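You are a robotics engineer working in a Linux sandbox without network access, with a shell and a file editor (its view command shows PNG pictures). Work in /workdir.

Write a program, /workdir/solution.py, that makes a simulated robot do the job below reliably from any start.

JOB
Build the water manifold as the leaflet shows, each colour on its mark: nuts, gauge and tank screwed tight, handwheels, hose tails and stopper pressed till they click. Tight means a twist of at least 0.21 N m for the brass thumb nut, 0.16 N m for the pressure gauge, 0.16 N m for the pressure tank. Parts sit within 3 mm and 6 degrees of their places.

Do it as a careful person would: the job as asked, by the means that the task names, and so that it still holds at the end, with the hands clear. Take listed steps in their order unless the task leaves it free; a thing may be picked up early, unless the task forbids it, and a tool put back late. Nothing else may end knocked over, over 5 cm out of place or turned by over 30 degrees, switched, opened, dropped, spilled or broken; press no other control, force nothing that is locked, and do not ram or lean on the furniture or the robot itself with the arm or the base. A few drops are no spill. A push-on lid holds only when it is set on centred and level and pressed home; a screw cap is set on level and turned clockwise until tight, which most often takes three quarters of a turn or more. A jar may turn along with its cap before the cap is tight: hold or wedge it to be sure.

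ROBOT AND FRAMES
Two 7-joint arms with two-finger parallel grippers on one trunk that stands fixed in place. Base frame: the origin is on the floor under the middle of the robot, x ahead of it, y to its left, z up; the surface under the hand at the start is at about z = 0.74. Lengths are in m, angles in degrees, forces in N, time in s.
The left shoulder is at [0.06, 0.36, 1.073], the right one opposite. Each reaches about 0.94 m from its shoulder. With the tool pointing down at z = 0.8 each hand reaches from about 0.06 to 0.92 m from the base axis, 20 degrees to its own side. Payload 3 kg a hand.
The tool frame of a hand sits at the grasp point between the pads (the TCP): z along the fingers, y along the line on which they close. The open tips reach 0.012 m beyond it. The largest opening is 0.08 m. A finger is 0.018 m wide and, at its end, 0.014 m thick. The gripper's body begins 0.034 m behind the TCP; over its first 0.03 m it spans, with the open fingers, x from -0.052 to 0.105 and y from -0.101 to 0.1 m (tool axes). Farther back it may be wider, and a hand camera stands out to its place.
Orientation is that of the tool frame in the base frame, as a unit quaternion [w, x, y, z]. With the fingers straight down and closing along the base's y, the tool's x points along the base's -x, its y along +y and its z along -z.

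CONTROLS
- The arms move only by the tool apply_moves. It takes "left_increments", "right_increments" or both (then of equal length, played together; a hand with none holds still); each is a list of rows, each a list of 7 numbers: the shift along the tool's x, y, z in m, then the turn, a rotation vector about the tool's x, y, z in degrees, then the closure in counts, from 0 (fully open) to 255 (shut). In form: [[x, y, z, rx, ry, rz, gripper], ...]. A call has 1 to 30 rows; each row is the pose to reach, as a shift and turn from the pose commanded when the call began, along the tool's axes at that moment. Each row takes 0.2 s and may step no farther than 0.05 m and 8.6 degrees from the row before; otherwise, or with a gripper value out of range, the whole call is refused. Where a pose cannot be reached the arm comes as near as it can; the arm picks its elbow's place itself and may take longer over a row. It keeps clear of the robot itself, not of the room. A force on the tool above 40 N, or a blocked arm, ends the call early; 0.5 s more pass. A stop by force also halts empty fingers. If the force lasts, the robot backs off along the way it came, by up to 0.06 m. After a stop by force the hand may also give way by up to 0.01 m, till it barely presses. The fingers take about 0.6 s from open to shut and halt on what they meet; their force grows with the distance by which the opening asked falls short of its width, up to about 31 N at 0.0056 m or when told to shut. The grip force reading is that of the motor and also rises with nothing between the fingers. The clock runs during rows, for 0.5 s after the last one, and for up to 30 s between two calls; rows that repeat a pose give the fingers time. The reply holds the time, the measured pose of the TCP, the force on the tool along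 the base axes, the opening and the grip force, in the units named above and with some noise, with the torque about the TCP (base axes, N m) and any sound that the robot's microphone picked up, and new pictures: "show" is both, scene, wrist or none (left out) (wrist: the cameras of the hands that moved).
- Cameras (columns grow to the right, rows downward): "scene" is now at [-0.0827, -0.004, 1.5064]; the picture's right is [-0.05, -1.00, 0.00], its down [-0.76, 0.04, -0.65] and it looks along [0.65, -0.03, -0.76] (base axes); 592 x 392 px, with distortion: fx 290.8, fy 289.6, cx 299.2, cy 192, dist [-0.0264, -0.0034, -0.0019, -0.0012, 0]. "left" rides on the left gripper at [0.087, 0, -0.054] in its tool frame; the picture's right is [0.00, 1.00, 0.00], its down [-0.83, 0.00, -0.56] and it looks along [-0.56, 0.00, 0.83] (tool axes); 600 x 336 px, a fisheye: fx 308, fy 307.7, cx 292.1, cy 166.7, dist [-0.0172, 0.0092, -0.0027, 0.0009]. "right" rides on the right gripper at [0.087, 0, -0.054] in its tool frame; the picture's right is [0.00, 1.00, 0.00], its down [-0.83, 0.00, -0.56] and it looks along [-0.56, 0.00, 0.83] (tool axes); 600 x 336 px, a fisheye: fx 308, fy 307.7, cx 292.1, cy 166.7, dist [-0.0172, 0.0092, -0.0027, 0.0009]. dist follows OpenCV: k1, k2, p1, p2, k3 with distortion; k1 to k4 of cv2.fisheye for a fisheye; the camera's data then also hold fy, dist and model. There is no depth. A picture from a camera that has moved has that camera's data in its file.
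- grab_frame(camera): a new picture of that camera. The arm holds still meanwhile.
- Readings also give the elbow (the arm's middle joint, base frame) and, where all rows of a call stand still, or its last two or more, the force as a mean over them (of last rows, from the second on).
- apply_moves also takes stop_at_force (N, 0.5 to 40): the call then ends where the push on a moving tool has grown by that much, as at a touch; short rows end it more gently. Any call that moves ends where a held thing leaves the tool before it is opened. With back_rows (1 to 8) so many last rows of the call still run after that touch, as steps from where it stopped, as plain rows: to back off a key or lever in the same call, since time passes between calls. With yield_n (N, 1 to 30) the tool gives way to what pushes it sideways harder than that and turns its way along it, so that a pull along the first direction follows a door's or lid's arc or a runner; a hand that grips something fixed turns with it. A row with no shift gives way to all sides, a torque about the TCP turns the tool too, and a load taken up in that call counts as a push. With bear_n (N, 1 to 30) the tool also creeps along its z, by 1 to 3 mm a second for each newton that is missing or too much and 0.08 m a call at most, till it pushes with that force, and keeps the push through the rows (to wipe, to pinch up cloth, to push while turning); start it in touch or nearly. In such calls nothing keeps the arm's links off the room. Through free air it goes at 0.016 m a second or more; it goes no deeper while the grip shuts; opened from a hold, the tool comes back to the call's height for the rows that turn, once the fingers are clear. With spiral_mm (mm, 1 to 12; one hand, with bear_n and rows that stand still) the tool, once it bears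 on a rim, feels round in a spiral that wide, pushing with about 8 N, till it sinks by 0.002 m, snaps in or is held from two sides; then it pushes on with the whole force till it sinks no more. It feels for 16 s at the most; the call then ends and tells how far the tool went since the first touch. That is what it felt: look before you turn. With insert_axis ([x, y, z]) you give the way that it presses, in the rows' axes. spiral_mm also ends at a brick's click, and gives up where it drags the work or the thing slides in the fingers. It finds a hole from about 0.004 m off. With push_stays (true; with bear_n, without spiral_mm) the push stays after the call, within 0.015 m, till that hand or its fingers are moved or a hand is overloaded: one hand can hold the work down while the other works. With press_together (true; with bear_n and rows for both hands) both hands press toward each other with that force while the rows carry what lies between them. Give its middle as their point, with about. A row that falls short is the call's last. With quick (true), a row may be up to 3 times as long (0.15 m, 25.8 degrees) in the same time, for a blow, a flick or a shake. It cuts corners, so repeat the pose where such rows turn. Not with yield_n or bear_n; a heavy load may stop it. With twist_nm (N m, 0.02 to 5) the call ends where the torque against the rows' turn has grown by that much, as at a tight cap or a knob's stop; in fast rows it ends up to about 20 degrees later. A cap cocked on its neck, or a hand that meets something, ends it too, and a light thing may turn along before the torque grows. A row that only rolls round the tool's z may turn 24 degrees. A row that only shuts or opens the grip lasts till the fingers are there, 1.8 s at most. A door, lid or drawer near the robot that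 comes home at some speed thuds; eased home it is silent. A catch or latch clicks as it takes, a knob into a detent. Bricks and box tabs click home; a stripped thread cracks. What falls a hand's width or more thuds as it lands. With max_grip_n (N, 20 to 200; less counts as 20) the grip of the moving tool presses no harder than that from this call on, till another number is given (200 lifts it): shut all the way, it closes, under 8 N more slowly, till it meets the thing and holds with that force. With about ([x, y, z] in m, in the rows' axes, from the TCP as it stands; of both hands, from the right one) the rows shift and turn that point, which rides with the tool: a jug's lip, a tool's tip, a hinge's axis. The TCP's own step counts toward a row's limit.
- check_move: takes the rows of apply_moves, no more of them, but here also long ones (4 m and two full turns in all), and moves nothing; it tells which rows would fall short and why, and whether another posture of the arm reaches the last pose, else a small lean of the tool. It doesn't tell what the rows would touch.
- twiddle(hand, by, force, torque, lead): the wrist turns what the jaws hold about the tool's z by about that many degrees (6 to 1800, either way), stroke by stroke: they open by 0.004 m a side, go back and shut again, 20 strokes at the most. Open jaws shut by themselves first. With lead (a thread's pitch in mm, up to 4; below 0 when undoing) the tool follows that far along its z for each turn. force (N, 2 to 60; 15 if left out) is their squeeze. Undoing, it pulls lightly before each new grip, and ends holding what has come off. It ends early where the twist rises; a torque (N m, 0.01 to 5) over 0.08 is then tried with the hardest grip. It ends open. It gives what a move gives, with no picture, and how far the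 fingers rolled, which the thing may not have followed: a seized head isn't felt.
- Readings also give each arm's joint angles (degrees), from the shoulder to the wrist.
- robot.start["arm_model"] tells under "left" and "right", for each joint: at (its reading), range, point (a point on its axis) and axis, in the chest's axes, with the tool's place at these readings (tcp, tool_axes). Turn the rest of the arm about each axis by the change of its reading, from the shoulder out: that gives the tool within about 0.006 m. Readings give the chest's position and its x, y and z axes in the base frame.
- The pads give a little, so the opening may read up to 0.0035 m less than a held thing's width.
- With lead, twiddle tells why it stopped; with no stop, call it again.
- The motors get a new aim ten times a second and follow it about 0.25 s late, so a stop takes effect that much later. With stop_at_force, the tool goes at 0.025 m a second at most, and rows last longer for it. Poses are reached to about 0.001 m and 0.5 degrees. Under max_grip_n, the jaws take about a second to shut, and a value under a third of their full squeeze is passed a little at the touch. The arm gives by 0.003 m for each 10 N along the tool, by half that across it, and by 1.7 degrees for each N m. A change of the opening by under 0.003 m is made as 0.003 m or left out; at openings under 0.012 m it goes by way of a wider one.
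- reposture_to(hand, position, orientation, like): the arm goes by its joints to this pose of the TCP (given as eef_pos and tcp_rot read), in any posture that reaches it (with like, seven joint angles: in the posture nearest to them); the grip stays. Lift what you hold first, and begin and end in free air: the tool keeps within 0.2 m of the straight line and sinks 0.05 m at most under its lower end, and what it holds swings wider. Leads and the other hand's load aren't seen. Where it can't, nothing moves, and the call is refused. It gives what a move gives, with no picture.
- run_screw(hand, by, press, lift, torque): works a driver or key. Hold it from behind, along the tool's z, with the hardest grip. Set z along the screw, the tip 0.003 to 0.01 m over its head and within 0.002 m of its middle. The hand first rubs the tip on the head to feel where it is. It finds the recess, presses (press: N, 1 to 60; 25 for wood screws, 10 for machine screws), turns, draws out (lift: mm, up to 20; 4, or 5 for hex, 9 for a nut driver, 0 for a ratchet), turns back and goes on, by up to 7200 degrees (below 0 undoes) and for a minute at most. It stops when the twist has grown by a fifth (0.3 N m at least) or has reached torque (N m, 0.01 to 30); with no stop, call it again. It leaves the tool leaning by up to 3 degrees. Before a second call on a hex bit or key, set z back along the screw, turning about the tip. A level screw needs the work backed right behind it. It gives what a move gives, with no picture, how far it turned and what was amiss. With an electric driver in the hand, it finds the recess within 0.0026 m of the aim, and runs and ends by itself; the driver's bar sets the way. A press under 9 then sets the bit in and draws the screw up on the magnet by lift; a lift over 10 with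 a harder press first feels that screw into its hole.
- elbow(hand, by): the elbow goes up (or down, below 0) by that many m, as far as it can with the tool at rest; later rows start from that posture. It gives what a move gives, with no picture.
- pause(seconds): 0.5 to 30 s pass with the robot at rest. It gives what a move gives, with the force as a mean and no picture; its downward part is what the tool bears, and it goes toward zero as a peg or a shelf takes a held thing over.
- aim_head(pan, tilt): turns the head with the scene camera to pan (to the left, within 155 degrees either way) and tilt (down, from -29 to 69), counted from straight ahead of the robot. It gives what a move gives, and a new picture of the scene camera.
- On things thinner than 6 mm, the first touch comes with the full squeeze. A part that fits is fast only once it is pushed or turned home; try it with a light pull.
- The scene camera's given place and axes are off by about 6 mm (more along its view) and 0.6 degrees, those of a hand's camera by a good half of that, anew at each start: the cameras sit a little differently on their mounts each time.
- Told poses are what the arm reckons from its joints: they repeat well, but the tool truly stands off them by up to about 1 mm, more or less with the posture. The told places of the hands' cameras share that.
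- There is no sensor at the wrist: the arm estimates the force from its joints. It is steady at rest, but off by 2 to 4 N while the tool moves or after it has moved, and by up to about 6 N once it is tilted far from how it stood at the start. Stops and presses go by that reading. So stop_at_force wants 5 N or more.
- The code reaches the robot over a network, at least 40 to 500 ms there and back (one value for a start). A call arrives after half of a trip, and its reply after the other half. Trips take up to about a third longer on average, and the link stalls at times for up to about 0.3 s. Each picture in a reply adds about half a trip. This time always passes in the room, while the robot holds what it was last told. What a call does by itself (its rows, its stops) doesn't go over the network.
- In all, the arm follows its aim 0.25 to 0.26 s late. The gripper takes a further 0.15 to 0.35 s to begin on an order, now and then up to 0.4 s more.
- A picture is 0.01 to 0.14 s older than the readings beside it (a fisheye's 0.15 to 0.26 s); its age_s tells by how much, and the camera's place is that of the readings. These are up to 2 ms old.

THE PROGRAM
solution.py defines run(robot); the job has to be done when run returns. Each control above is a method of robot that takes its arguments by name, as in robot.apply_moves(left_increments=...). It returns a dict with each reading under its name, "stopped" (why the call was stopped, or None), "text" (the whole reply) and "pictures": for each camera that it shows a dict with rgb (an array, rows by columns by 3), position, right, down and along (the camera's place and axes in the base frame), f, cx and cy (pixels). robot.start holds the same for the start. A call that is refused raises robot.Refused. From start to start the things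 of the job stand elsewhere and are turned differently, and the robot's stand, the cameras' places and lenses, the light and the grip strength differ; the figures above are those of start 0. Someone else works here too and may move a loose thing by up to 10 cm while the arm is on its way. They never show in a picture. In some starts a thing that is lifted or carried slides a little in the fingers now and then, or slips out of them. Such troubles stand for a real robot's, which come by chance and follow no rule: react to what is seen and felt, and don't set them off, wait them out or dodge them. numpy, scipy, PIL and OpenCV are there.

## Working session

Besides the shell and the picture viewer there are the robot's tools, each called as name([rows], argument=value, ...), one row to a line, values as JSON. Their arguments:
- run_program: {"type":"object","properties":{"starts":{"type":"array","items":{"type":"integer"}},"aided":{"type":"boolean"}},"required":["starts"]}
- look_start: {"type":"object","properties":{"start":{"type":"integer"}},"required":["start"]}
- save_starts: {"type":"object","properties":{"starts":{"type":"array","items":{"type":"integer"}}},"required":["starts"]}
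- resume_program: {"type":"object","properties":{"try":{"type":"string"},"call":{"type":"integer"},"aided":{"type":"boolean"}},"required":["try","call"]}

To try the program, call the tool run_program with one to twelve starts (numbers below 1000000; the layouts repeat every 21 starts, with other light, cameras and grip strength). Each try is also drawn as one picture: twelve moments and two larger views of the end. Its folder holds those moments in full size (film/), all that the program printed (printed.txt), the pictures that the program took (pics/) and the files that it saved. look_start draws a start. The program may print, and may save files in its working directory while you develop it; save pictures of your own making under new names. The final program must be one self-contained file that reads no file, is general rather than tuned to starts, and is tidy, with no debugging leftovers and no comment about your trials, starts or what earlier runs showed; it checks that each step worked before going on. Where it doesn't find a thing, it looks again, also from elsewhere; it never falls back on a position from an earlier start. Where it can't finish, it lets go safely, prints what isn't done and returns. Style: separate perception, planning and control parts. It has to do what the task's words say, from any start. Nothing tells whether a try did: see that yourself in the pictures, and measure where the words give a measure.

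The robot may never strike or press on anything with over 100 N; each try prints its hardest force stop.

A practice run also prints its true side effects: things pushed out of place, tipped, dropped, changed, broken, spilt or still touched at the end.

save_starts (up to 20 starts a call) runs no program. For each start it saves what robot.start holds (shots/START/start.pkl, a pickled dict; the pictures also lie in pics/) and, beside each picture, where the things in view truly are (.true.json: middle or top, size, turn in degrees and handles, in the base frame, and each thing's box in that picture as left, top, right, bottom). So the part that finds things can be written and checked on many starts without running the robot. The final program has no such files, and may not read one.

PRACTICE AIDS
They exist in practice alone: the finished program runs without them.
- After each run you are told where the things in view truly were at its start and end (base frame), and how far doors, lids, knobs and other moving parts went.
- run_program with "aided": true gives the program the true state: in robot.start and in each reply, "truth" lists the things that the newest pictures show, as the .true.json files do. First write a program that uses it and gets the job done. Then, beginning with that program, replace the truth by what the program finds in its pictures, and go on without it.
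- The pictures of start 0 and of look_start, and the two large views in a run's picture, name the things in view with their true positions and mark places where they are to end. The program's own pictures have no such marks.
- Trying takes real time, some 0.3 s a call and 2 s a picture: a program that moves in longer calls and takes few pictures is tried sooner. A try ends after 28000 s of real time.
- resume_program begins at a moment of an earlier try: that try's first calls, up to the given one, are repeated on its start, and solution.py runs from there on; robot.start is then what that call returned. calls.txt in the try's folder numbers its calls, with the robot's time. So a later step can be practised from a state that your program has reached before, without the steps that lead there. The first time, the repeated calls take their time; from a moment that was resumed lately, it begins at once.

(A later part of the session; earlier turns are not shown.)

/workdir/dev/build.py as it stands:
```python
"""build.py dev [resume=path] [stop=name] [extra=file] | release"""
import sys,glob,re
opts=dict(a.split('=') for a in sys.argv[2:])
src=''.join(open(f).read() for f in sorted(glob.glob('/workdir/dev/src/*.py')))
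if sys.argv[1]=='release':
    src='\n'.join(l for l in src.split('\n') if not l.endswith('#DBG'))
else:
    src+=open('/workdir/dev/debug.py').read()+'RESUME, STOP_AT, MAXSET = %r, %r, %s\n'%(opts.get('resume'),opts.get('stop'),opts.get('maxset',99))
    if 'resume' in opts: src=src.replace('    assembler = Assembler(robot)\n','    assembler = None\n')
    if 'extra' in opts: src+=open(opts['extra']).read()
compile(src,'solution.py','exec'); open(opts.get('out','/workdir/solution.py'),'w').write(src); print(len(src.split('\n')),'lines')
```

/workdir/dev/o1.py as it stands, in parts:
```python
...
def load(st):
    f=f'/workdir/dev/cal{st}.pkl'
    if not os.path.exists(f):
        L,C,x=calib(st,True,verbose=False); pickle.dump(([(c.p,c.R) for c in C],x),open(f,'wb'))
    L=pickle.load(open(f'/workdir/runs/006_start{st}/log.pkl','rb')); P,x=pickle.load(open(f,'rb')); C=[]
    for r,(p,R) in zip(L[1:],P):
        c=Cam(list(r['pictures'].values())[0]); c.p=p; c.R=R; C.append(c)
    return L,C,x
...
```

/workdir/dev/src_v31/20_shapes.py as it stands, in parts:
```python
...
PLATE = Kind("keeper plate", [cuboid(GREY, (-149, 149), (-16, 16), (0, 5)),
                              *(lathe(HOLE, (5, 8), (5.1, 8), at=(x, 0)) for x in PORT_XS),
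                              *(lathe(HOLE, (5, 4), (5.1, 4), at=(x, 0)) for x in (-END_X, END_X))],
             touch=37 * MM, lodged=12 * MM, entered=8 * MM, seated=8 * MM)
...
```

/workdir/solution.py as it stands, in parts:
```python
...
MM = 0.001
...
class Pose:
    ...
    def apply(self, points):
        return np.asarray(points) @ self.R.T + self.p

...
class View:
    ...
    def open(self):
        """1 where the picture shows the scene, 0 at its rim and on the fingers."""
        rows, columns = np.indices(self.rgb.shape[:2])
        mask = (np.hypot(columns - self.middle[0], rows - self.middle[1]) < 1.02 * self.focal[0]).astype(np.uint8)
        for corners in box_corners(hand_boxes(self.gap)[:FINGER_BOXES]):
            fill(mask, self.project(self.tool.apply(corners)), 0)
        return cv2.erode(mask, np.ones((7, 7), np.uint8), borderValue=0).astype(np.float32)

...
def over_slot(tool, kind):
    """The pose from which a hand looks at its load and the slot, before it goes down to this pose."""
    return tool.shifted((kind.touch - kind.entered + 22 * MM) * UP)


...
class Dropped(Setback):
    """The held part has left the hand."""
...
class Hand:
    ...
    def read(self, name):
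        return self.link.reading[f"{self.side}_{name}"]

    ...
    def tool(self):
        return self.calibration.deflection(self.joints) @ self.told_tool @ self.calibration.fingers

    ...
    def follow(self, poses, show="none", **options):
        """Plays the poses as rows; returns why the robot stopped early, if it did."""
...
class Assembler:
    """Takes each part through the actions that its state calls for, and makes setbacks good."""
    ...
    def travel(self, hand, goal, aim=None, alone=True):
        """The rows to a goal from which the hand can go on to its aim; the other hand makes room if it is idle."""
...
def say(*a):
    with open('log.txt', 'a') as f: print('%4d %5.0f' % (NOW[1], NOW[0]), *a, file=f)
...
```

View /workdir/runs/031_start136/film.png

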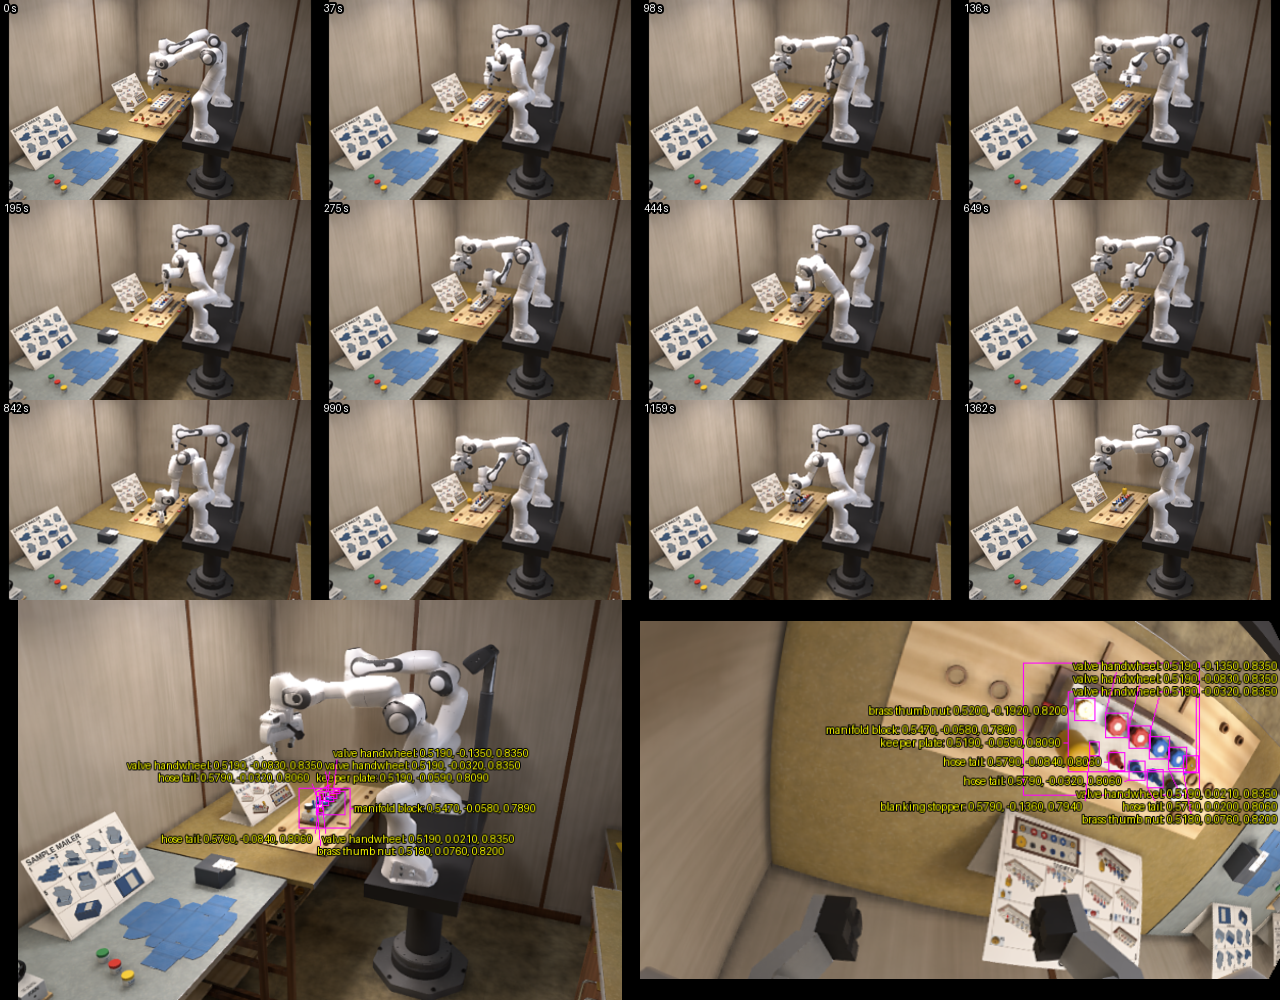

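```bash
cd /workdir; for r in runs/0{26,27,30,31}_*; do awk -v r=$(basename $r) '/=====/{if(k!="" && (k ~ /tail|stopper|handwheel/)) printf "%s%d ", substr(k2,1,1), c; k=$0; k2=($0 ~ /tail/)?"t":($0 ~ /stopper/)?"s":"w"; c=0} /heard/{if($0 ~ /snap|click/) c++} END{print " " r}' $r/log.txt; done; grep -h "heard" runs/0{26,27,30,31}_*/log.txt | grep -o "heard: [^']*" | sed 's/[0-9.]\+/N/g' | sort | uniq -c; cat runs/031_start136/calls.txt | sed -n '1,3p;100,104p'
```

```text
t1 t1 t1 s1 w1 w1 w1  026_start100
t1 t1 t1 s1 w1 w1 w1 w1  026_start89
t1 t1 t1 s1 w1 w1 w1 w1  026_start91
t1 t1 t1 s1 w1 w1 w1 w1  026_start93
t1 t1 t1 s1 w1 w1 w1 w1  026_start95
t1 t1 t1 s1 w1 w1 w1 w1  026_start99
t1 t1 t1 s1 w1 w1 w1 w1  027_start111
t1 t1 t1 s1 w1 w1 w1 w1  027_start112
t1 t1 t1 s1 w1 w1 w1 w1  027_start113
t1 t1 t1 s1 w1 w1 w1 w1  027_start114
t1 t1 t1 s1 w1 w1 w1  027_start117
t1 t1 t1 s1 w1 w1 w1 w1  027_start121
t1 t1 t1 s1 w1 w1 w1 w1  030_start126
t1 t1 t1 s1 w1 w1 w1 w1  030_start127
t1 t1 t1 s1 w1 w1 w1 w1  030_start128
t1 t1 t1 s1 w1 w1 w1 w1  030_start129
t1 t1 t1 s1 w1 w1 w1 w1  030_start130
 030_start131
t1 t0 t1 s1 w1 w1 w1 w1  031_start131
t1 t1 t1 s1 w1 w1 w1 w1  031_start136
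t1 t1 t1 s1 w1 w1 w1 w1  031_start137
t1 t1 t1 s1 w1 w1 w1 w1  031_start139
t1 t1 t1 s1 w1 w1 w1 w1  031_start140
t1 t1 t1 s1 w1 w1 w1 w1  031_start141
    181 heard: snap
      4 heard: thud
1 0.1 s check_move
2 1.8 s apply_moves
3 1.9 s check_move
100 184.5 s apply_moves
101 185.5 s apply_moves
102 189.6 s apply_moves
103 191.2 s apply_moves
104 191.4 s check_move
```

```bash
cd /workdir; python3 dev/build.py release out=/tmp/rel.py; awk 'length>120' /tmp/rel.py | wc -l; python3 -m pyflakes /tmp/rel.py 2>&1 | head; grep -n "DBG\|say(\|keep(\|open(" /tmp/rel.py | head; sed -n 1,200p /tmp/rel.py
```

```text
2497 lines
0
python3.13: No module named pyflakes
543:    def open(self):
"""Builds the water manifold with two arms and their wrist cameras.

The file has five parts: geometry, the shapes of the kit, perception, planning and control.
Lengths are in metres and angles in degrees unless a name says otherwise.
"""
import itertools
from dataclasses import dataclass, replace
from functools import cache, cached_property

import cv2
import numpy as np
from scipy.linalg import block_diag
from scipy.spatial.distance import cdist
from scipy.spatial.transform import Rotation
from scipy.special import expit

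MM = 0.001
SIDES = ("left", "right")


# ======================================================================================
# Geometry
# ======================================================================================

AHEAD, LEFT, UP = np.eye(3)


def norm(vectors):
    return np.linalg.norm(vectors, axis=-1)


def unit(vectors):
    vectors = np.asarray(vectors, float)
    return vectors / (norm(vectors)[..., None] + 1e-12)


def wrap(degrees):
    return (degrees + 180) % 360 - 180


def angle_between(a, b):
    return np.degrees(np.arccos(np.clip(np.dot(unit(a), unit(b)), -1, 1)))


def heading(vector):
    return np.degrees(np.arctan2(vector[..., 1], vector[..., 0]))


def spun(rotation_vector):
    return Rotation.from_rotvec(rotation_vector).as_matrix()


def turn(axis, degrees):
    return spun(unit(axis) * np.radians(degrees))


def swing(a, b):
    """The shortest rotation that takes direction a to direction b."""
    axis = np.cross(a, b)
    if norm(axis) < 1e-9:
        axis = np.cross(a, LEFT if abs(a[1]) < 0.9 else AHEAD)
    return turn(axis, angle_between(a, b))


def axes_from(z, y):
    """Axes with the given z, and a y as near to the given one as can be."""
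    z = unit(z)
    x = unit(np.cross(y, z))
    return np.column_stack([x, np.cross(z, x), z])


def tool_axes(spin=0.0, pointing=-UP):
    """Axes of a tool that points down, is spun about the vertical and then swung to `pointing`."""
    return swing(-UP, pointing) @ turn(UP, spin) @ np.diag([-1.0, 1, -1])


def spin_of(axes):
    return heading(-swing(axes[:, 2], -UP) @ axes[:, 0])


class Pose:
    """A position p and axes R (as columns)."""

    def __init__(self, p=(0, 0, 0), R=np.eye(3)):
        self.p, self.R = np.array(p, float), np.array(R, float)
        self.x, self.y, self.z = self.R.T

    def __matmul__(self, other):
        return Pose(self.p + self.R @ other.p, self.R @ other.R)

    def inverse(self):
        return Pose(-self.p @ self.R, self.R.T)

    def apply(self, points):
        return np.asarray(points) @ self.R.T + self.p

    def local(self, points):
        return (np.asarray(points) - self.p) @ self.R

    def shifted(self, vector):
        return Pose(self.p + vector, self.R)

    def turned(self, rotation, about=None):
        about = self.p if about is None else about
        return Pose(about + rotation @ (self.p - about), rotation @ self.R)

    def backed(self, distance):
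        return self.shifted(-distance * self.z)

    def is_near(self, other, distance, degrees):
        return norm(self.p - other.p) < distance and np.trace(self.R.T @ other.R) > 1 + 2 * np.cos(np.radians(degrees))


def flat_pose(position, yaw):
    return Pose(position, turn(UP, yaw))


class Chain:
    """Kinematics of one arm, from the model that the robot gives."""

    MARGINS = np.radians([(5, -5), (5, -5), (5, -5), (23, 5), (12, -12), (6, -6), (16, -16)])

    def __init__(self, model, chest):
        self.rest = np.radians(model["at"])
        self.range = np.radians(model["range"])
        self.limits = self.range + self.MARGINS
        self.points = chest.apply(model["point"])
        self.axes = unit(np.array(model["axis"]) @ chest.R.T)
        self.tool = chest @ Pose(model["tcp"], np.transpose(model["tool_axes"]))
        self.shoulder = self.points[0]

    def forward(self, joints):
        """Tool position, tool axes, joint axes and joint points for rows of joint angles (rad)."""
        R, t = np.tile(np.eye(3), (len(joints), 1, 1)), np.zeros((len(joints), 3))
        axes, points = [], []
        for axis, point, change in zip(self.axes, self.points, (joints - self.rest).T):
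            axes.append(R @ axis)
            points.append(R @ point + t)
            Q = spun(axes[-1] * change[:, None])
            R, t = Q @ R, np.einsum("nij,nj->ni", Q, t - points[-1]) + points[-1]
        return R @ self.tool.p + t, R @ self.tool.R, np.stack(axes, 1), np.stack(points, 1)

    def solve(self, poses, swivel=0):
        """Joint angles for each pose with the elbow up, or so swivelled, and whether they are safely within range."""
        goal_p, goal_R = np.array([pose.p for pose in poses]), np.array([pose.R for pose in poses])
        joints, free = np.tile(self.rest, (len(poses), 1)), [0, 1, 3, 4, 5]
        joints[:, 2] = np.radians(swivel)
        joints[:, 0] = self.axes[0, 2] * np.radians(heading(goal_p - 0.2 * goal_R[..., 2] - self.shoulder))
        for _ in range(14):
            p, R, axes, points = self.forward(joints)
            miss = np.hstack([goal_p - p, 0.2 * (goal_R[..., 2] - R[..., 2])])
            shifts, swings = np.cross(axes, p[:, None] - points), np.cross(axes, R[:, None, :, 2])
            J = np.concatenate([shifts, 0.2 * swings], 2)[:, free]
            step = np.linalg.solve(J @ J.transpose(0, 2, 1) + 2e-4 * np.eye(5), J @ miss[..., None])[..., 0]
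            joints[:, free] += step / np.maximum(1, 2 * np.abs(step).max(1, keepdims=True))
        x, goal_x = R[..., 0], goal_R[..., 0]
        roll = np.arctan2((np.cross(x, goal_x) * axes[:, 6]).sum(1), (x * goal_x).sum(1))
        middle = self.limits[6].mean()
        joints[:, 6] = middle + np.radians(wrap(np.degrees(joints[:, 6] + roll - middle)))
        inside = (joints > self.limits[:, 0]) & (joints < self.limits[:, 1])
        return joints, inside.all(1) & (norm(miss) < 3 * MM)

    def track(self, joints, poses):
        """The joint angles along the poses as the arm takes them, which is with the least motion of its joints."""
        path = []
        for pose in poses:
            for _ in range(3):
                p, R, axes, points = (value[0] for value in self.forward(joints[None]))
                J = np.hstack([np.cross(axes, p - points), axes]).T
                miss = np.r_[pose.p - p, Rotation.from_matrix(pose.R @ R.T).as_rotvec()]
                joints = joints + J.T @ np.linalg.solve(J @ J.T + 1e-5 * np.eye(6), miss)
            path.append(joints)

    def spin_change(self, joints, start, goal):
        """The tool's spin from its present pose to a goal, the way round that the wrist's range allows."""
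        senses = np.array([self.axes[0, 2], -np.sign(self.axes[6] @ self.tool.z)])
        rough = np.degrees(senses @ (self.solve([goal])[0][0] - joints)[[0, 6]] + self.axes[0, 2] * -joints[2])
        return rough + wrap(spin_of(goal.R) - spin_of(start.R) - rough)

    def roll_range(self, joints):
        """How far the wrist can still roll the tool about its z: backwards (negative) and forwards."""
        return np.sort(np.degrees(self.limits[6] - joints[6]) * np.sign(self.axes[6] @ self.tool.z))

    def deflection(self, joints, offsets):
        """How far small offsets of the joints carry the tool from its told pose."""
        _, _, axes, points = self.forward(joints[None])
        return Pose(offsets @ np.cross(points[0], axes[0]), spun(offsets @ axes[0]))


# ======================================================================================
# Shapes of the kit, the bench and the hand (tables in mm)
# ======================================================================================

RED, BLUE, BRASS, BLACK, PALE, GREY, WOOD, BENCH, HOLE = range(9)


@dataclass
class Solid:
    """A convex piece of one colour: the points that span it, and points all over its surface."""
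```

```bash
cd /workdir; awk '/=====/{n++} n==9' runs/031_start131/log.txt | cut -c1-240 | grep -v scene: ; grep -h "press to\|press from" runs/031_*/log.txt runs/030_*/log.txt | awk '{printf "%s %s %s; ", $4,$5,$6}' | fold -w 200
```

```text
 257   546 ===== blue hose tail at -26 mm along the block real 1149
 257   546 aim R blue hose tail t98 y-135 (0.318 -0.379 0.761) spin 39 tilt 34 open 36 cost 113
 259   552 confirm blue hose tail ag 0.78 share 1.00 shift [-0.08  0.51  0.01]
 259   552 pick R blue hose tail t82 y45 (0.303 -0.400 0.756) spin 47 tilt 15 open 17 cost 162
 267   565 aim R  (0.429 0.000 0.950) spin 90 tilt 41 open 22 cost 0
 271   572 load blue hose tail firm 0.62 slid 0.54 ag 0.64 n 48 was [12.52 -0.   12.23] [-0.99 -0.   -0.14] is [12.45 -1.17 10.9 ] [-0.99  0.01 -0.14]
 276   581 aim L  (0.546 0.036 0.830) spin -154 tilt 0 open 26 cost 1
 280   588 load blue hose tail firm 0.39 slid 0.42 ag 0.87 n 33 was [-0.22  0.   54.64] [ 0. -0. -1.] is [-1.16  0.06 53.32] [-0.01 -0.   -1.  ]
 280   588 block ag 0.91 n 281 [-0.26  0.67 -0.01] -0.23
 281   589 load blue hose tail firm 0.26 slid 0.26 ag 1.00 n 28 was [-1.16  0.06 53.32] [-0.01 -0.   -1.  ] is [-1.61  0.47 53.29] [-0. -0. -1.]
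 281   589 block ag 0.89 n 255 [ 0.17 -0.03  0.05] 0.03
 282   591 height 3.6 entered -22.7 off [0.31 0.09]
 283   592 height 0.1 entered -22.7 off [ 0.43 -0.52]
 284   594 height 0.1 entered -22.7 off [ 0.3  -0.54]
 286   600    > apply_moves {'bear_n': 12, 'spiral_mm': 4} stopped in row 2 (left hand): it sank and bears again, or is held from two sides; the commanded pose is now the measured one ['the left tool went since the first touch: [-0.0025, 0.
 287   601 height -23.2 entered -22.7 off [-1.49  0.38]
 288   602 aim L  (0.545 0.036 0.848) spin -160 tilt 0 open 0 cost 0
 290   604 block ag 0.90 n 290 [ 0.1  -0.45 -0.03] 0.01
 290   604 slot blue hose tail at -26 mm along the block ag 0.17 n 10 share 0.98 [-0.02  0.1  -1.72]
 292   609 press from 0.0
 293   613 press to -0.0 0
 294   614 press to -0.0 0
from 1.3 ; to -0.1 1; from 0.0 ; to -0.0 0; to -0.0 0; from 1.7 ; to 0.6 1; from 1.0 ; to -0.1 1; from 1.3 ; to -0.0 1; from 1.1 ; to -0.2 1; from 1.0 ; to -0.5 1; from 0.6 ; to -0.5 1; from 1.4 ; to 
-0.1 1; from 1.1 ; to -0.2 1; from 1.5 ; to 0.2 1; from 1.6 ; to 0.4 1; from 0.9 ; to -0.2 1; from 1.0 ; to -0.4 1; from 1.3 ; to -0.1 1; from 1.4 ; to 0.0 1; from 1.8 ; to 0.5 1; from 1.5 ; to 0.5 1;
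 from 1.0 ; to -0.2 1; from 1.9 ; to 0.8 1; from 1.0 ; to -0.4 1; from 0.9 ; to -0.5 1; from 1.5 ; to 0.4 1; from 1.9 ; to 0.6 1; from 0.6 ; to -0.5 1; from 0.7 ; to -0.2 1; from 0.9 ; to -0.1 1; from
 1.8 ; to 0.5 1; from 1.2 ; to -0.2 1; from 1.0 ; to -0.2 1; from 0.7 ; to -0.7 1; from 0.9 ; to -0.7 1; from 2.0 ; to 0.7 1; from 1.2 ; to 0.2 1; from 1.2 ; to -0.2 1; from 1.6 ; to 0.4 1; from 1.3 ;
 to 0.2 1; from 1.3 ; to -0.1 1; from 1.3 ; to -0.1 1; from 1.3 ; to -0.1 1; from 1.6 ; to 0.1 1; from 1.1 ; to -0.2 1; from 1.2 ; to 0.1 1; from 1.6 ; to 0.3 1; from 0.8 ; to -0.2 1; from 0.8 ; to -0
.2 1; from 1.3 ; to 0.3 1; from 1.3 ; to -0.3 1; from 0.9 ; to -0.3 1; from 1.1 ; to -0.1 1; from 1.2 ; to 0.2 1; from 1.8 ; to 0.9 1; from 1.4 ; to 0.2 1; from 1.2 ; to -0.1 1; from 0.9 ; to -0.4 1; 
from 0.5 ; to -0.7 1; from 1.3 ; to 0.2 1; from 1.2 ; to 0.1 1; from 1.3 ; to 0.0 1; from 1.5 ; to 0.3 1; from 0.8 ; to -0.7 1; from 0.5 ; to -0.5 1; from 1.2 ; to -0.1 1; from 0.9 ; to -0.3 1; from 0
.6 ; to -0.8 1; from 0.8 ; to -0.2 1; from 1.2 ; to -0.1 1; from 1.6 ; to 0.4 1; from 1.5 ; to 0.4 1; from 1.5 ; to 0.2 1; from 0.5 ; to -0.7 1; from 0.6 ; to -0.6 1; from 0.9 ; to -0.1 1; from 1.0 ; 
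to -0.1 1; from 1.2 ; to 0.2 1; from 1.5 ; to 0.4 1; from 1.3 ; to -0.2 1; from 1.1 ; to -0.3 1; from 1.1 ; to -0.1 1; from 1.1 ; to -0.2 1; from 1.2 ; to 0.1 1; from 1.5 ; to -0.1 1; from 0.9 ; to -0
.2 1; from 1.6 ; to 0.4 1; from 1.1 ; to -0.3 1; from 0.8 ; to -0.3 1; from 1.0 ; to -0.4 1; from 0.3 ; to -1.1 1; 
```

```bash
cd /workdir; awk '$1>=283 && $1<=295' runs/031_start131/calls.log | sed 's/ q \[.*elb \[[^]]*\]//' | cut -c1-520; awk '/=====/{n++} n==9' runs/031_start131/log.txt | grep -c heard; grep " 286 " runs/031_start131/log.txt | cut -c180-600
```

```text
283 592.2 1211 l apply_moves 17 {'stop_at_force': 7} [0.5449, 0.0347, 0.8523] spin -154.8 tilt 0.2 gap 0.011 F [0.6, -2.1, 0.8] T [0.37, 0.11, -0.23] stopped in row 5 (left hand): the force on the tool changed by as much as was asked; the commanded pose now lies on the row's line, as far a []
284 593.7 1216 l apply_moves 15 {'stop_at_force': 13} [0.5449, 0.0346, 0.8523] spin -154.8 tilt 0.3 gap 0.011 F [0.0, -0.2, 1.1] T [0.15, 0.11, -0.21] stopped in row 5 (left hand): the force on the tool changed by as much as was asked; the commanded pose now lies on the row's line, as far a []
285 594.9 1221 l apply_moves 3 {} [0.545, 0.0346, 0.8523] spin -154.8 tilt 0.3 gap 0.011 F [-0.1, -0.4, 0.8] T [0.15, 0.08, -0.23]  []
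286 600.0 1237 l apply_moves 2 {'bear_n': 12, 'spiral_mm': 4} [0.5428, 0.036, 0.829] spin -154.7 tilt 0.3 gap 0.011 F [-0.1, -1.8, 2.1] T [0.14, 0.08, -0.16] stopped in row 2 (left hand): it sank and bears again, or is held from two sides; the commanded pose is now the measured one ['the left tool went since the first touch: [-0.0025, 0.0015, -0.0234]']
287 600.8 1239 l apply_moves 5 {'stop_at_force': 0.5} [0.5428, 0.0359, 0.829] spin -154.7 tilt 0.3 gap 0.011 F [-0.3, -1.8, 0.9] T [0.13, 0.08, -0.14] stopped in row 1 (left hand): the force on the tool changed by as much as was asked; the commanded pose now lies on the row's line, as far a []
288 602.5 1242 l apply_moves 4 {} [0.5429, 0.0357, 0.8635] spin -154.7 tilt 0.3 gap 0.0251 F [2.7, -0.2, -2.0] T [-0.03, 0.35, -0.12]  []
290 604.1 1245 l apply_moves 4 {} [0.5431, 0.0345, 0.8997] spin -160.4 tilt 0.1 gap 0.0 F [0.8, -0.2, -0.9] T [0.15, 0.21, -0.05]  []
291 605.1 1246 l apply_moves 1 {} [0.5435, 0.0344, 0.8747] spin -160.4 tilt 0.1 gap 0.0 F [1.6, 1.6, -0.6] T [-0.11, 0.26, -0.14]  []
292 608.8 1250 l apply_moves 18 {'stop_at_force': 6} [0.5436, 0.0335, 0.849] spin -160.4 tilt 0.2 gap 0.0 F [0.5, 0.0, -0.7] T [0.0, 0.14, -0.15] stopped in row 16 (left hand): the force on the tool changed by as much as was asked; the commanded pose now lies on the row's line, as far  []
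293 612.8 1260 l apply_moves 17 {'stop_at_force': 34} [0.544, 0.0331, 0.8489] spin -160.5 tilt 0.5 gap 0.0 F [-6.0, 5.2, 31.4] T [0.23, 0.04, -0.07]  []
294 613.5 1263 l apply_moves 1 {'stop_at_force': 38} [0.5439, 0.0331, 0.8489] spin -160.5 tilt 0.5 gap 0.0 F [-6.1, 5.2, 31.4] T [0.2, 0.02, -0.06]  []
295 614.3 1264 l apply_moves 1 {} [0.5427, 0.0332, 0.8734] spin -160.5 tilt 0.2 gap 0.0 F [2.1, -1.4, -0.8] T [0.11, 0.35, -0.31]  []
0
 one ['the left tool went since the first touch: [-0.0025, 0.0015, -0.0234]']
```

```bash
cd /workdir; for r in runs/0{14,15,16,17,18,23,24,25,26,27,30,31}_*; do [ -f $r/calls.log ] || continue; grep "left the tool" $r/calls.log | while read l; do n=$(echo "$l" | cut -d' ' -f1); p=$(echo "$l" | grep -o '\[[-0-9., ]*\] spin [-0-9.]* tilt [0-9.]*' | head -1); rows=$(echo "$l" | cut -d' ' -f5,6); row=$(echo "$l" | grep -o 'in row [0-9]*'); k=$(awk -v n=$n '$1==n && /SETBACK/{print $5,$6,$7}' $r/log.txt); nx=$(awk -v n=$n '$1>n && /aim /{print $4,$5,$6,$7,$8,$9,$10,$11,$12; exit}' $r/log.txt); echo "$(basename $r) $n $rows $row $p $k -> $nx"; done; done | cut -c1-200
```

```text
016_start11 97 apply_moves 4 in row 4 [0.6334, -0.1504, 0.803] spin -164.0 tilt 0.5 pressure tank slipped -> R pressure tank t92 y-164 (0.640 -0.146 0.775) spin
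016_start9 126 apply_moves 15 in row 4 [0.6974, -0.2671, 0.9181] spin 117.7 tilt 0.3  -> 
017_start5 256 apply_moves 5 in row 5 [0.5481, 0.0948, 0.8617] spin -90.1 tilt 7.7 blue hose tail -> R blue hose tail t99 y-137 (0.328 -0.373 0.765)
017_start9 88 apply_moves 14 in row 8 [0.5997, -0.113, 0.9041] spin -63.9 tilt 0.3 red cartridge slipped -> L red cartridge t0 y-128 (0.493 0.144 0.794) spin
018_start3 96 apply_moves 14 in row 4 [0.4782, 0.2855, 0.9045] spin -129.8 tilt 0.2 red cartridge slipped -> L red cartridge t2 y-87 (0.321 0.429 0.799) spin
018_start5 403 apply_moves 22 in row 11 [0.4749, -0.1941, 0.8974] spin -26.7 tilt 18.7 blue handwheel slipped -> R blue handwheel t28 y-88 (0.485 -0.185 0.771) spin
024_start56 423 apply_moves 16 in row 5 [0.5599, -0.2877, 0.8458] spin 12.6 tilt 21.7 blue handwheel slipped -> R blue handwheel t0 y-146 (0.565 -0.393 0.767) spin
024_start61 512 apply_moves 5 in row 4 [0.6157, -0.3217, 0.9566] spin -7.4 tilt 15.3 pressure tank slipped -> R pressure tank t92 y-57 (0.626 -0.250 0.774) spin
026_start95 73 apply_moves 13 in row 4 [0.5574, -0.414, 0.8643] spin -2.1 tilt 0.3 blue cartridge slipped -> R blue cartridge t80 y111 (0.573 -0.464 0.766) spin
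026_start95 99 apply_moves 5 in row 4 [0.6166, -0.2776, 0.9265] spin 92.3 tilt 8.8 blue cartridge slipped -> R blue cartridge t80 y102 (0.627 -0.297 0.768) spin
026_start95 142 apply_moves 13 in row 4 [0.4443, 0.0685, 0.9043] spin -140.0 tilt 0.3 red cartridge slipped -> L red cartridge t0 y-123 (0.440 0.125 0.794) spin
026_start95 171 reposture_to 0  [0.4027, 0.287, 1.0085] spin 13.4 tilt 0.3 red cartridge slipped -> L red cartridge t81 y87 (0.459 0.357 0.755) spin
030_start127 118 apply_moves 4 in row 4 [0.4476, 0.0221, 0.7996] spin -89.3 tilt 7.1 keeper plate slipped -> L keeper plate t0 y-90 (0.448 0.022 0.768) spin
030_start127 149 apply_moves 4 in row 4 [0.5604, -0.3817, 0.7945] spin 0.2 tilt 0.3 thumb nut slipped -> R thumb nut t0 y18 (0.561 -0.382 0.764) spin
030_start128 543 apply_moves 4 in row 4 [0.6762, -0.1786, 0.8047] spin 164.7 tilt 0.5 pressure tank slipped -> R pressure tank t90 y161 (0.679 -0.183 0.774) spin
030_start129 379 reposture_to 0  [0.3039, -0.1015, 0.9843] spin 7.3 tilt 13.2 blanking stopper slipped -> R blanking stopper t82 y10 (0.294 -0.100 0.763) spin
031_start136 163 apply_moves 7 in row 4 [0.464, 0.1027, 0.8418] spin 11.4 tilt 0.0 thumb nut slipped -> L thumb nut t0 y95 (0.393 0.138 0.764) spin
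031_start141 276 apply_moves 4 in row 4 [0.4223, -0.0032, 0.9494] spin 89.6 tilt 45.0 blue hose tail -> L blue hose tail t90 y-4 (0.359 0.039 0.764)
```

```bash
cd /workdir; sed -n 140,470p dev/src/50_planning.py
```

```text
    pose = body.pose
    beneath = swing(UP, pose.z) @ AHEAD if body.tilt % 180 < 1 else unit(pose.z[2] * pose.z - UP)
    for azimuth in range(0, 360, 15):
        closing = np.cross(pose.z, turn(pose.z, azimuth) @ beneath)
        for height, width, slants in body.kind.grips:
            for slant in {*slants, np.clip(round(body.tilt), min(slants), max(slants))}:
                yield pose.p + height * MM * pose.z, turn(closing, -slant) @ -pose.z, closing, width


def end_grips(body):
    if body.kind.flat_ends and 50 < body.tilt < 130:
        axis = body.pose.z
        closing = unit(axis * [1, 1, 0]) if abs(axis[2]) < 0.25 else axis
        for roll, aside in itertools.product(range(-45, 46, 15), (0, -4, 4)):
            pointing = turn(closing, roll) @ unit(closing[2] * closing - UP)
            place = body.centre + aside * MM * np.cross(closing, pointing)
            yield place, pointing, closing, body.kind.length / MM + 15 * norm(closing - axis)


def grip_poses(body):
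    """Poses of a hand that could take the body from above, with the width between its fingers."""
    grips = plate_grips(body.pose) if body.kind is PLATE else [*side_grips(body), *end_grips(body)]
    return [(Pose(place, axes_from(pointing, sign * closing)), width * MM)
            for place, pointing, closing, width in grips if -pointing[2] > np.cos(np.radians(50)) for sign in (1, -1)]


def ways_to_rest(load):
    """The load on a level top at the origin, in each way that keeps the hand clear of it; a disc may hover a little."""
    axis, corners = tool_axes() @ load.pose.z, box_corners(hand_boxes(load.width + 10 * MM)).reshape(-1, 3)
    rotations = [swing(axis, turn(UP, heading(axis)) @ turn(LEFT, tilt) @ UP)
                 for tilt in load.kind.rests if abs(angle_between(axis, UP) - tilt) < 48]
    bodies = [resting(load.kind, rotation @ tool_axes() @ load.pose.R, (0, 0), 0) for rotation in rotations]
    lifts = [max(-body.pose.apply(load.pose.local(corners))[:, 2].min(), 0) for body in bodies]
    return [Body(body.kind, body.pose.shifted(lift * UP))
            for body, lift in zip(bodies, lifts) if lift <= 3.5 * MM * load.kind.is_disc]


def pinches_cleanly(load):
    """Whether only the pads meet the part when the hand shuts on it."""
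    points = load.pose.apply(load.kind.skin)
    return box_distance(points, swept_hand(load.width + 2 * MM)) > 0


def pushes(body):
    """Points on the axis of a loose part and level directions in which it could be pushed there."""
    directions = [turn(UP, heading(body.pose.z) + angle) @ AHEAD for angle in (0, 90, 180, 270)]
    ends = body.pose.apply(np.outer((0.13, 0.87), body.kind.length * UP)) if 50 < body.tilt < 130 else ()
    return [*((body.centre, direction) for direction in directions), *itertools.product(ends, directions[1::2])]


def pushed(body, point, shift):
    """Where the part ends up as a point on its axis is pushed along; its other end trails behind."""
    arm = 2 * (point - body.centre)
    swivel = heading(arm + shift) - heading(arm) if norm(arm) > MM else 0
    return Body(body.kind, body.pose.turned(turn(UP, swivel), point).shifted(shift))


def fingertip_poses(body, point, direction):
    """Poses of a shut hand whose tips stand just behind the part, ready for a push."""
    local = flat_pose(point, heading(direction)).local(body.skin)
    tips = point + (local[np.abs(local[:, 1]) < 15 * MM, 0].min() - 20 * MM) * direction
    tips[2] = max(min(point[2], body.centre[2]) - 5 * MM, body.skin[:, 2].min() + 4 * MM)
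    leaning = [turn(turn(UP, azimuth) @ direction, 15) @ -UP for azimuth in range(0, 360, 45)]
    return [Pose(tips, tool_axes(heading(direction) + spin, pointing)).backed(FINGER_REACH)
            for spin in range(0, 360, 90) for pointing in [-UP, *leaning]]


def slant_of(tool):
    return angle_between(tool.z, -UP)


def opening_for(width, slack):
    return min(width + slack, WIDEST_OPENING)


def leg(start, goal, spin_change):
    """Rows from one pose to another, with the spare spin as a quick roll half-way."""
    spin, tilt = spin_of(start.R), 1.3 * angle_between(start.z, goal.z)
    count = 2 * int(np.ceil(max(norm(goal.p - start.p) / ROW_SHIFT, tilt / (0.8 * ROW_TURN), 1) / 2))
    limit = count * 0.8 * (ROW_TURN - tilt / count)
    roll = spin_change - np.clip(spin_change, -limit, limit)
    rolls = int(np.ceil(abs(roll) / ROW_ROLL))
    stations = [(t, 0) for t in range(1, count // 2 + 1)] + [(count // 2, i / rolls) for i in range(1, rolls + 1)] \
        + [(t, 1) for t in range(count // 2 + 1, count + 1)]
    return [Pose(start.p + (goal.p - start.p) * t / count,
                 tool_axes(spin + (spin_change - roll) * t / count + roll * rolled,
                           start.z + (goal.z - start.z) * t / count))
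            for t, rolled in stations]


def line(start, goal, step=ROW_SHIFT):
    """Rows straight from one pose to a near one."""
    rotation = Rotation.from_matrix(goal.R @ start.R.T).as_rotvec()
    count = int(np.ceil(max(norm(goal.p - start.p) / step, np.degrees(norm(rotation)) / ROW_TURN, 1)))
    return [start.turned(spun(t * rotation)).shifted(t * (goal.p - start.p)) for t in np.arange(1, count + 1) / count]


def outer_boxes(hand):
    return np.vstack([hand_boxes(hand.gap), *([hand.load.box] if hand.load else [])])


def route(hand, goal, obstacles=None):
    """Rows that take a hand to the goal, if need be by way of the middle of the bench; None if there is no way."""
    if hand.tool.is_near(goal, 20 * MM, 20):
        return line(hand.tool, goal)
    spin_change = hand.chain.spin_change(hand.joints, hand.tool, goal)
    if not obstacles:
        return leg(hand.tool, goal, spin_change)
    return first_found(lowest_route(hand, goal, spin_change, obstacles, lane) for lane in (np.inf, MIDDLE_LANE))


def lowest_route(hand, goal, spin_change, obstacles, lane):
    """Rows that cross over to the goal within this distance of the board's middle, as low as is safe."""
    start, boxes, board = hand.tool, outer_boxes(hand), obstacles.scene.board
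    best, best_room = None, LEAST_ROOM
    for level in min(start.p[2], goal.p[2]) + np.arange(0, 0.25, 0.02):
        first, last = (pose.shifted(UP * max(level - pose.p[2], 0)) for pose in (start, goal))
        entry, way_out = in_lane(first, board, lane), in_lane(last, board, lane)
        rise, inward, outward, descent = (line(a, b) if norm(a.p - b.p) else []
                                          for a, b in ((start, first), (first, entry), (way_out, last), (last, goal)))
        across = leg(entry, way_out, spin_change)
        detours = halved([first] + inward) + halved([way_out] + outward)
        room = min(*(obstacles.room(pose, boxes) for pose in halved([entry] + across)),
                   *(obstacles.room(pose, boxes, np.inf) for pose in detours))
        if room > best_room:
            best, best_room = rise + inward + across + outward + descent, room
        if room >= TRAVEL_ROOM:
            break
    return best


def in_lane(pose, board, lane):
    across = board.local(pose.p)[0]
    return pose.shifted((np.clip(across, -lane, lane) - across) * board.x)


def halved(poses):
    """The poses, and those half-way between them."""
    return poses + [Pose((a.p + b.p) / 2, axes_from(a.z + b.z, a.y + b.y)) for a, b in zip(poses, poses[1:])]


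def sticks_out(hand, joints, scene):
    """For rows of joint angles, whether the elbow or the wrist is too far out to the side."""
    lateral = hand.outward * (hand.chain.forward(joints)[3][..., 1] - scene.board.p[1])
    return lateral[:, 3:6].max(1) > np.maximum(ARM_FENCE, lateral[:, 0] + 0.05)


def forearms(hand, joints):
    """For rows of joint angles, points along the forearm's thick end, which stands out beside the wrist."""
    _, _, axes, points = hand.chain.forward(joints)
    return points[:, 5, None] - hand.outward * np.linspace(0, 80 * MM, 3)[:, None] * axes[:, 5, None]


def forearm_room(hand, poses, obstacles):
    return obstacles.forearm_room(np.vstack(forearms(hand, hand.chain.track(hand.joints, poses))))


def keeps_posture(hand, poses, obstacles):
    """Whether the arm follows the poses within its range and clear of everything, and does not end up twisted."""
    path = hand.chain.track(hand.joints, poses)
    if obstacles and (sticks_out(hand, path, obstacles.scene).any()
                      or obstacles.forearm_room(np.vstack(forearms(hand, path))) < FOREARM_ROOM / 2):
        return False
    spare = np.minimum(path - hand.chain.range[:, 0], hand.chain.range[:, 1] - path).min()
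    return spare > np.radians(2) and abs(path[-1, 2]) < np.radians(45)


def aloft(hand, pose):
    """The pose, raised so far that the arm may go by its joints there."""
    return pose.shifted(UP * max(0.96 + (hand.load.kind.radius if hand.load else 0) - pose.p[2], 0))


def swings_clear(hand, joints, obstacles):
    """Whether the hand meets nothing while all joints turn evenly to these angles."""
    places, axes, _, _ = hand.chain.forward(np.linspace(hand.joints, joints, 16))
    return all(obstacles.room(Pose(p, R), outer_boxes(hand)) >= LEAST_ROOM for p, R in zip(places, axes))


def viewpoint(hand, target, spin, distance, lean):
    """The pose from which the hand's camera looks at the target; leaning makes it look more steeply."""
    axes = tool_axes(spin, turn(UP, spin) @ turn(LEFT, lean) @ -UP)
    return Pose(target - axes @ hand.camera.apply([0, 0, distance]), axes)


def over_slot(tool, kind):
    """The pose from which a hand looks at its load and the slot, before it goes down to this pose."""
    return tool.shifted((kind.touch - kind.entered + 22 * MM) * UP)


def beside(slot, block):
    """The shift from a slot at an end of the block to the bare top next to it."""
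    return 15 * MM * np.sign(slot.x) * block.x


def marks_in_sight(hand, tool, block):
    """How many of the marks that the plate leaves bare the hand's camera would see."""
    marks = block.apply([[x * MM, TAIL_ROW * MM, 0] for x in (-END_X, *PORT_XS, END_X)])
    right, down, along = (tool @ hand.camera).local(marks).T
    return ((np.abs(right) < 1.2 * along) & (-0.55 * along < down) & (down < 0.25 * along)).sum()


def parking_pose(hand):
    return Pose([0.54, 0.4 * hand.outward, 1.22], tool_axes(-20 * hand.outward))


def overview_pose(hand, attempt):
    return Pose([0.4 + 0.05 * (attempt % 2), (0.15 - 0.1 * (attempt % 3)) * hand.outward, 1.06], tool_axes())


def survey_poses(hand, block, attempt):
    """Poses that show the block from several sides, and then the hand's half of the bench."""
    side, aside = hand.outward, (0, 0.04, -0.04)[attempt % 3]
    return [viewpoint(hand, np.array([block.p[0] + x, block.p[1] + side * (y + aside), z]), side * spin, distance, lean)
            for x, y, z, spin, distance, lean in SURVEY_STATIONS]


class Planner:
    """Chooses the next pose from the state of the scene and the hands."""

    def __init__(self, scene, hands):
        self.scene, self.hands = scene, hands
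        self.refused, self.onward_costs = [], {}

    def start_afresh(self):
        self.refused, self.onward_costs = [], {}

    def refuse(self, aim):
        """Keeps later plans away from a pose that did not work."""
        self.refused.append(aim)
        self.onward_costs = {}

    def other(self, hand):
        return self.hands[1 - self.hands.index(hand)]

    def slot_for(self, kind):
        return next(slot for slot in SLOTS if slot.kind is kind and slot not in self.scene.filled)

    def within_reach(self, aims):
        """The aims that their hands can take, each with the cost of getting there."""
        found = []
        for hand in self.hands:
            own = [aim for aim in aims if aim.hand is hand
                   and not any(bad.hand is hand and bad.tool.is_near(aim.tool, 25 * MM, 10) for bad in self.refused)]
            if own:
                now, joints_now, swivels = hand.tool, hand.joints, [aim.swivel for aim in own]
                joints_there, solved_there = hand.chain.solve([aim.tool for aim in own], swivels)
                solved_there &= ~sticks_out(hand, joints_there, self.scene)
                joints_short, solved_short = hand.chain.solve([aim.tool.backed(HOVER) for aim in own], swivels)
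                solved_both, arms = solved_there & solved_short, forearms(hand, joints_there)
                for aim, joints, solved, forearm in zip(own, joints_short, solved_both, arms):
                    wrist = aim.tool.backed(0.2).p
                    crossing = max(-hand.outward * wrist[1], -hand.outward * aim.tool.p[1] - 0.08)
                    folding = FOLDED - norm((wrist - hand.chain.shoulder)[:2])
                    if solved and wrist[0] > 0.2 and folding < 0.023 and crossing < 0.28:
                        travel = 3 * norm(aim.tool.p - now.p) + 0.6 * abs(joints[6] - joints_now[6])
                        strain = 30 * max(crossing, 0) + np.interp(folding, (-0.017, 0, 0.003), (0, 4, 50))
                        found.append(aim.dearer(travel + slant_of(aim.tool) / 5 + strain, forearm=forearm))
        return sorted(found, key=lambda aim: aim.cost)

    @staticmethod
    def with_room(aim, obstacles, short=0.0):
        """The aim with a cost for its lack of room, or None if it has too little; the hand may stop a little short."""
        room = obstacles.room(aim.tool.shifted(short * UP), swept_hand(aim.opening))
        if room < LEAST_ROOM or (arm_room := obstacles.forearm_room(aim.forearm)) < AMPLE_ROOM:
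            return None
        return aim.dearer((1.5 * max(AMPLE_ROOM - room, 0) + FOREARM_ROOM - arm_room) / MM)

    def best(self, aims, complete):
        """The cheapest of the aims once `complete` has added what else each costs, or has ruled it out."""
        best = None
        for aim in self.within_reach(aims):
            if best and aim.cost >= best.cost:
                break
            best = cheapest([best, complete(aim)])
        return best

    def fetch(self, kind):
        """The grip on a part of this kind, or else on a part that is in the way of one; None if there is neither."""
        wanted = [body for body in self.scene.loose if body.kind is kind]
        if aim := cheapest(self.grip(body) for body in wanted):
            return aim
        for body in wanted:
            distances = {other: cdist(body.skin[::9], other.skin[::9]).min()
                         for other in self.scene.loose if other is not body}
            near = sorted((other for other in distances if distances[other] < 0.12), key=distances.get)
            for away in [[other] for other in near] + [near]:
                if self.grip(body, away) and (aim := cheapest(self.grip(other, wanted=False) for other in away)):
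                    return aim
        return None

    def grip(self, body, away=(), wanted=True):
        """The best grip on a loose part, as if the parts `away` were gone; a wanted one should lead on to its slot."""
        if any(lies_on(other, body) for other in self.scene.loose if other is not body and other not in away):
            return None
        obstacles, slot = Obstacles(self.scene, body, *away), self.slot_for(body.kind)
        carrying = 10 * norm(slot.pose(self.scene.block, 0).p - body.centre)

        def complete(aim):
            choices = []
            for (back, short, cost), (slack, extra) in itertools.product(GRIP_DEPTHS, GRIP_SLACKS):
                if not choices or choices[-1].cost > aim.cost + cost + extra:
                    tool, width = aim.tool.shifted(back * MM * unit(UP - aim.tool.y[2] * aim.tool.y)), aim.opening
                    load = Load(body.kind, tool.inverse() @ body.pose, width)
                    choice = aim.dearer(cost + extra, tool=tool, load=load, opening=opening_for(width, slack * MM))
                    choice = self.with_room(choice, obstacles, short * MM)
                    shut = tool.shifted(short * MM * UP), hand_boxes(width)[:FINGER_BOXES]
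                    if choice and pinches_cleanly(load) and obstacles.room(*shut) > MM:
                        choices.append(cheapest(choices + [choice]))
            if not choices:
                return None
            return choices[-1].dearer(self.onward_cost(aim.hand, choices[-1].load) if wanted else 0)

        def off_balance(tool):
            return 800 * max(norm((tool.p - body.centre)[:2]) - 0.03, 0)

        aims = [Aim(hand, tool, width, carrying + off_balance(tool), body=body)
                for tool, width in grip_poses(body) for hand in self.hands]
        return self.best(aims + self.swivelled(aims, obstacles), complete)

    def swivelled(self, aims, obstacles):
        """Those of the aims that leave the forearm little room, with the elbow in a place that may leave it more."""
        cramped = {aim.tool for aim in self.within_reach(aims) if obstacles.forearm_room(aim.forearm) < FOREARM_ROOM}
        return [aim.dearer(4, swivel=RAISING_SWIVEL) for aim in aims if aim.tool in cramped]

    def nudge(self, body):
        """The aims between which shut fingertips push a cramped part to where it can be gripped, or None."""
        everything, others = Obstacles(self.scene), Obstacles(self.scene, body)
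        standing = others.standing[norm(others.standing - body.centre) < 0.3]
        choices = []
        for distance, (point, direction) in itertools.product((0.05, 0.08, 0.12, 0.18), pushes(body)):
            shifts = np.linspace(0, distance, 6)[:, None] * direction
```

```bash
cd /workdir; cat > dev/x4.py <<'E'

# ---- development only: lets parts fall on their way, to exercise the recovery
_seat = Assembler.seat
_FALL = {}
def _falling_seat(self, aim, slot):
    hand = aim.hand
    if 'rng' not in _FALL:
        _FALL['rng'] = np.random.default_rng(int(abs(self.scene.block.p[0]) * 1e6) + 1)
    rng = _FALL['rng']
    if slot not in _FALL:
        _FALL[slot] = True
        if slot.kind is not PLATE and rng.random() < (0.6 if slot.kind.is_disc else 0.22):
            poses = self.travel(hand, over_slot(aim.tool, slot.kind), aim)
            k = int(rng.integers(min(4, len(poses)), min(len(poses), 10) + 1))
            if k > 3:
                hand.follow(poses[:k - 3])
            load, hand.load, hand.opening = hand.load, None, hand.gap + 10 * MM
            hand.follow(poses[max(k - 3, 0):k] + [poses[k - 1]])
            say('TEST FALL', slot, 'row', k, 'of', len(poses), hand.tool.p)
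            raise Dropped(hand, f"the {slot.kind.name} was let fall (test)", (hand.tool @ load.pose).apply(slot.kind.middle))
    return _seat(self, aim, slot)
Assembler.seat = _falling_seat
E
cat dev/build.py; python3 dev/build.py dev maxset=30 extra=dev/x4.py; python3 -c "import ast;ast.parse(open('solution.py').read())"; grep -n "middle" dev/src/20_shapes.py | head -5
```

```text
"""build.py dev [resume=path] [stop=name] [extra=file] | release"""
import sys,glob,re
opts=dict(a.split('=') for a in sys.argv[2:])
src=''.join(open(f).read() for f in sorted(glob.glob('/workdir/dev/src/*.py')))
if sys.argv[1]=='release':
    src='\n'.join(l for l in src.split('\n') if not l.endswith('#DBG'))
else:
    src+=open('/workdir/dev/debug.py').read()+'RESUME, STOP_AT, MAXSET = %r, %r, %s\n'%(opts.get('resume'),opts.get('stop'),opts.get('maxset',99))
    if 'resume' in opts: src=src.replace('    assembler = Assembler(robot)\n','    assembler = None\n')
    if 'extra' in opts: src+=open(opts['extra']).read()
compile(src,'solution.py','exec'); open(opts.get('out','/workdir/solution.py'),'w').write(src); print(len(src.split('\n')),'lines')
2621 lines
69:    def middle(self):
74:        return norm(self.skin - self.middle).max()
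109:        return self.pose.apply(self.kind.middle)
```

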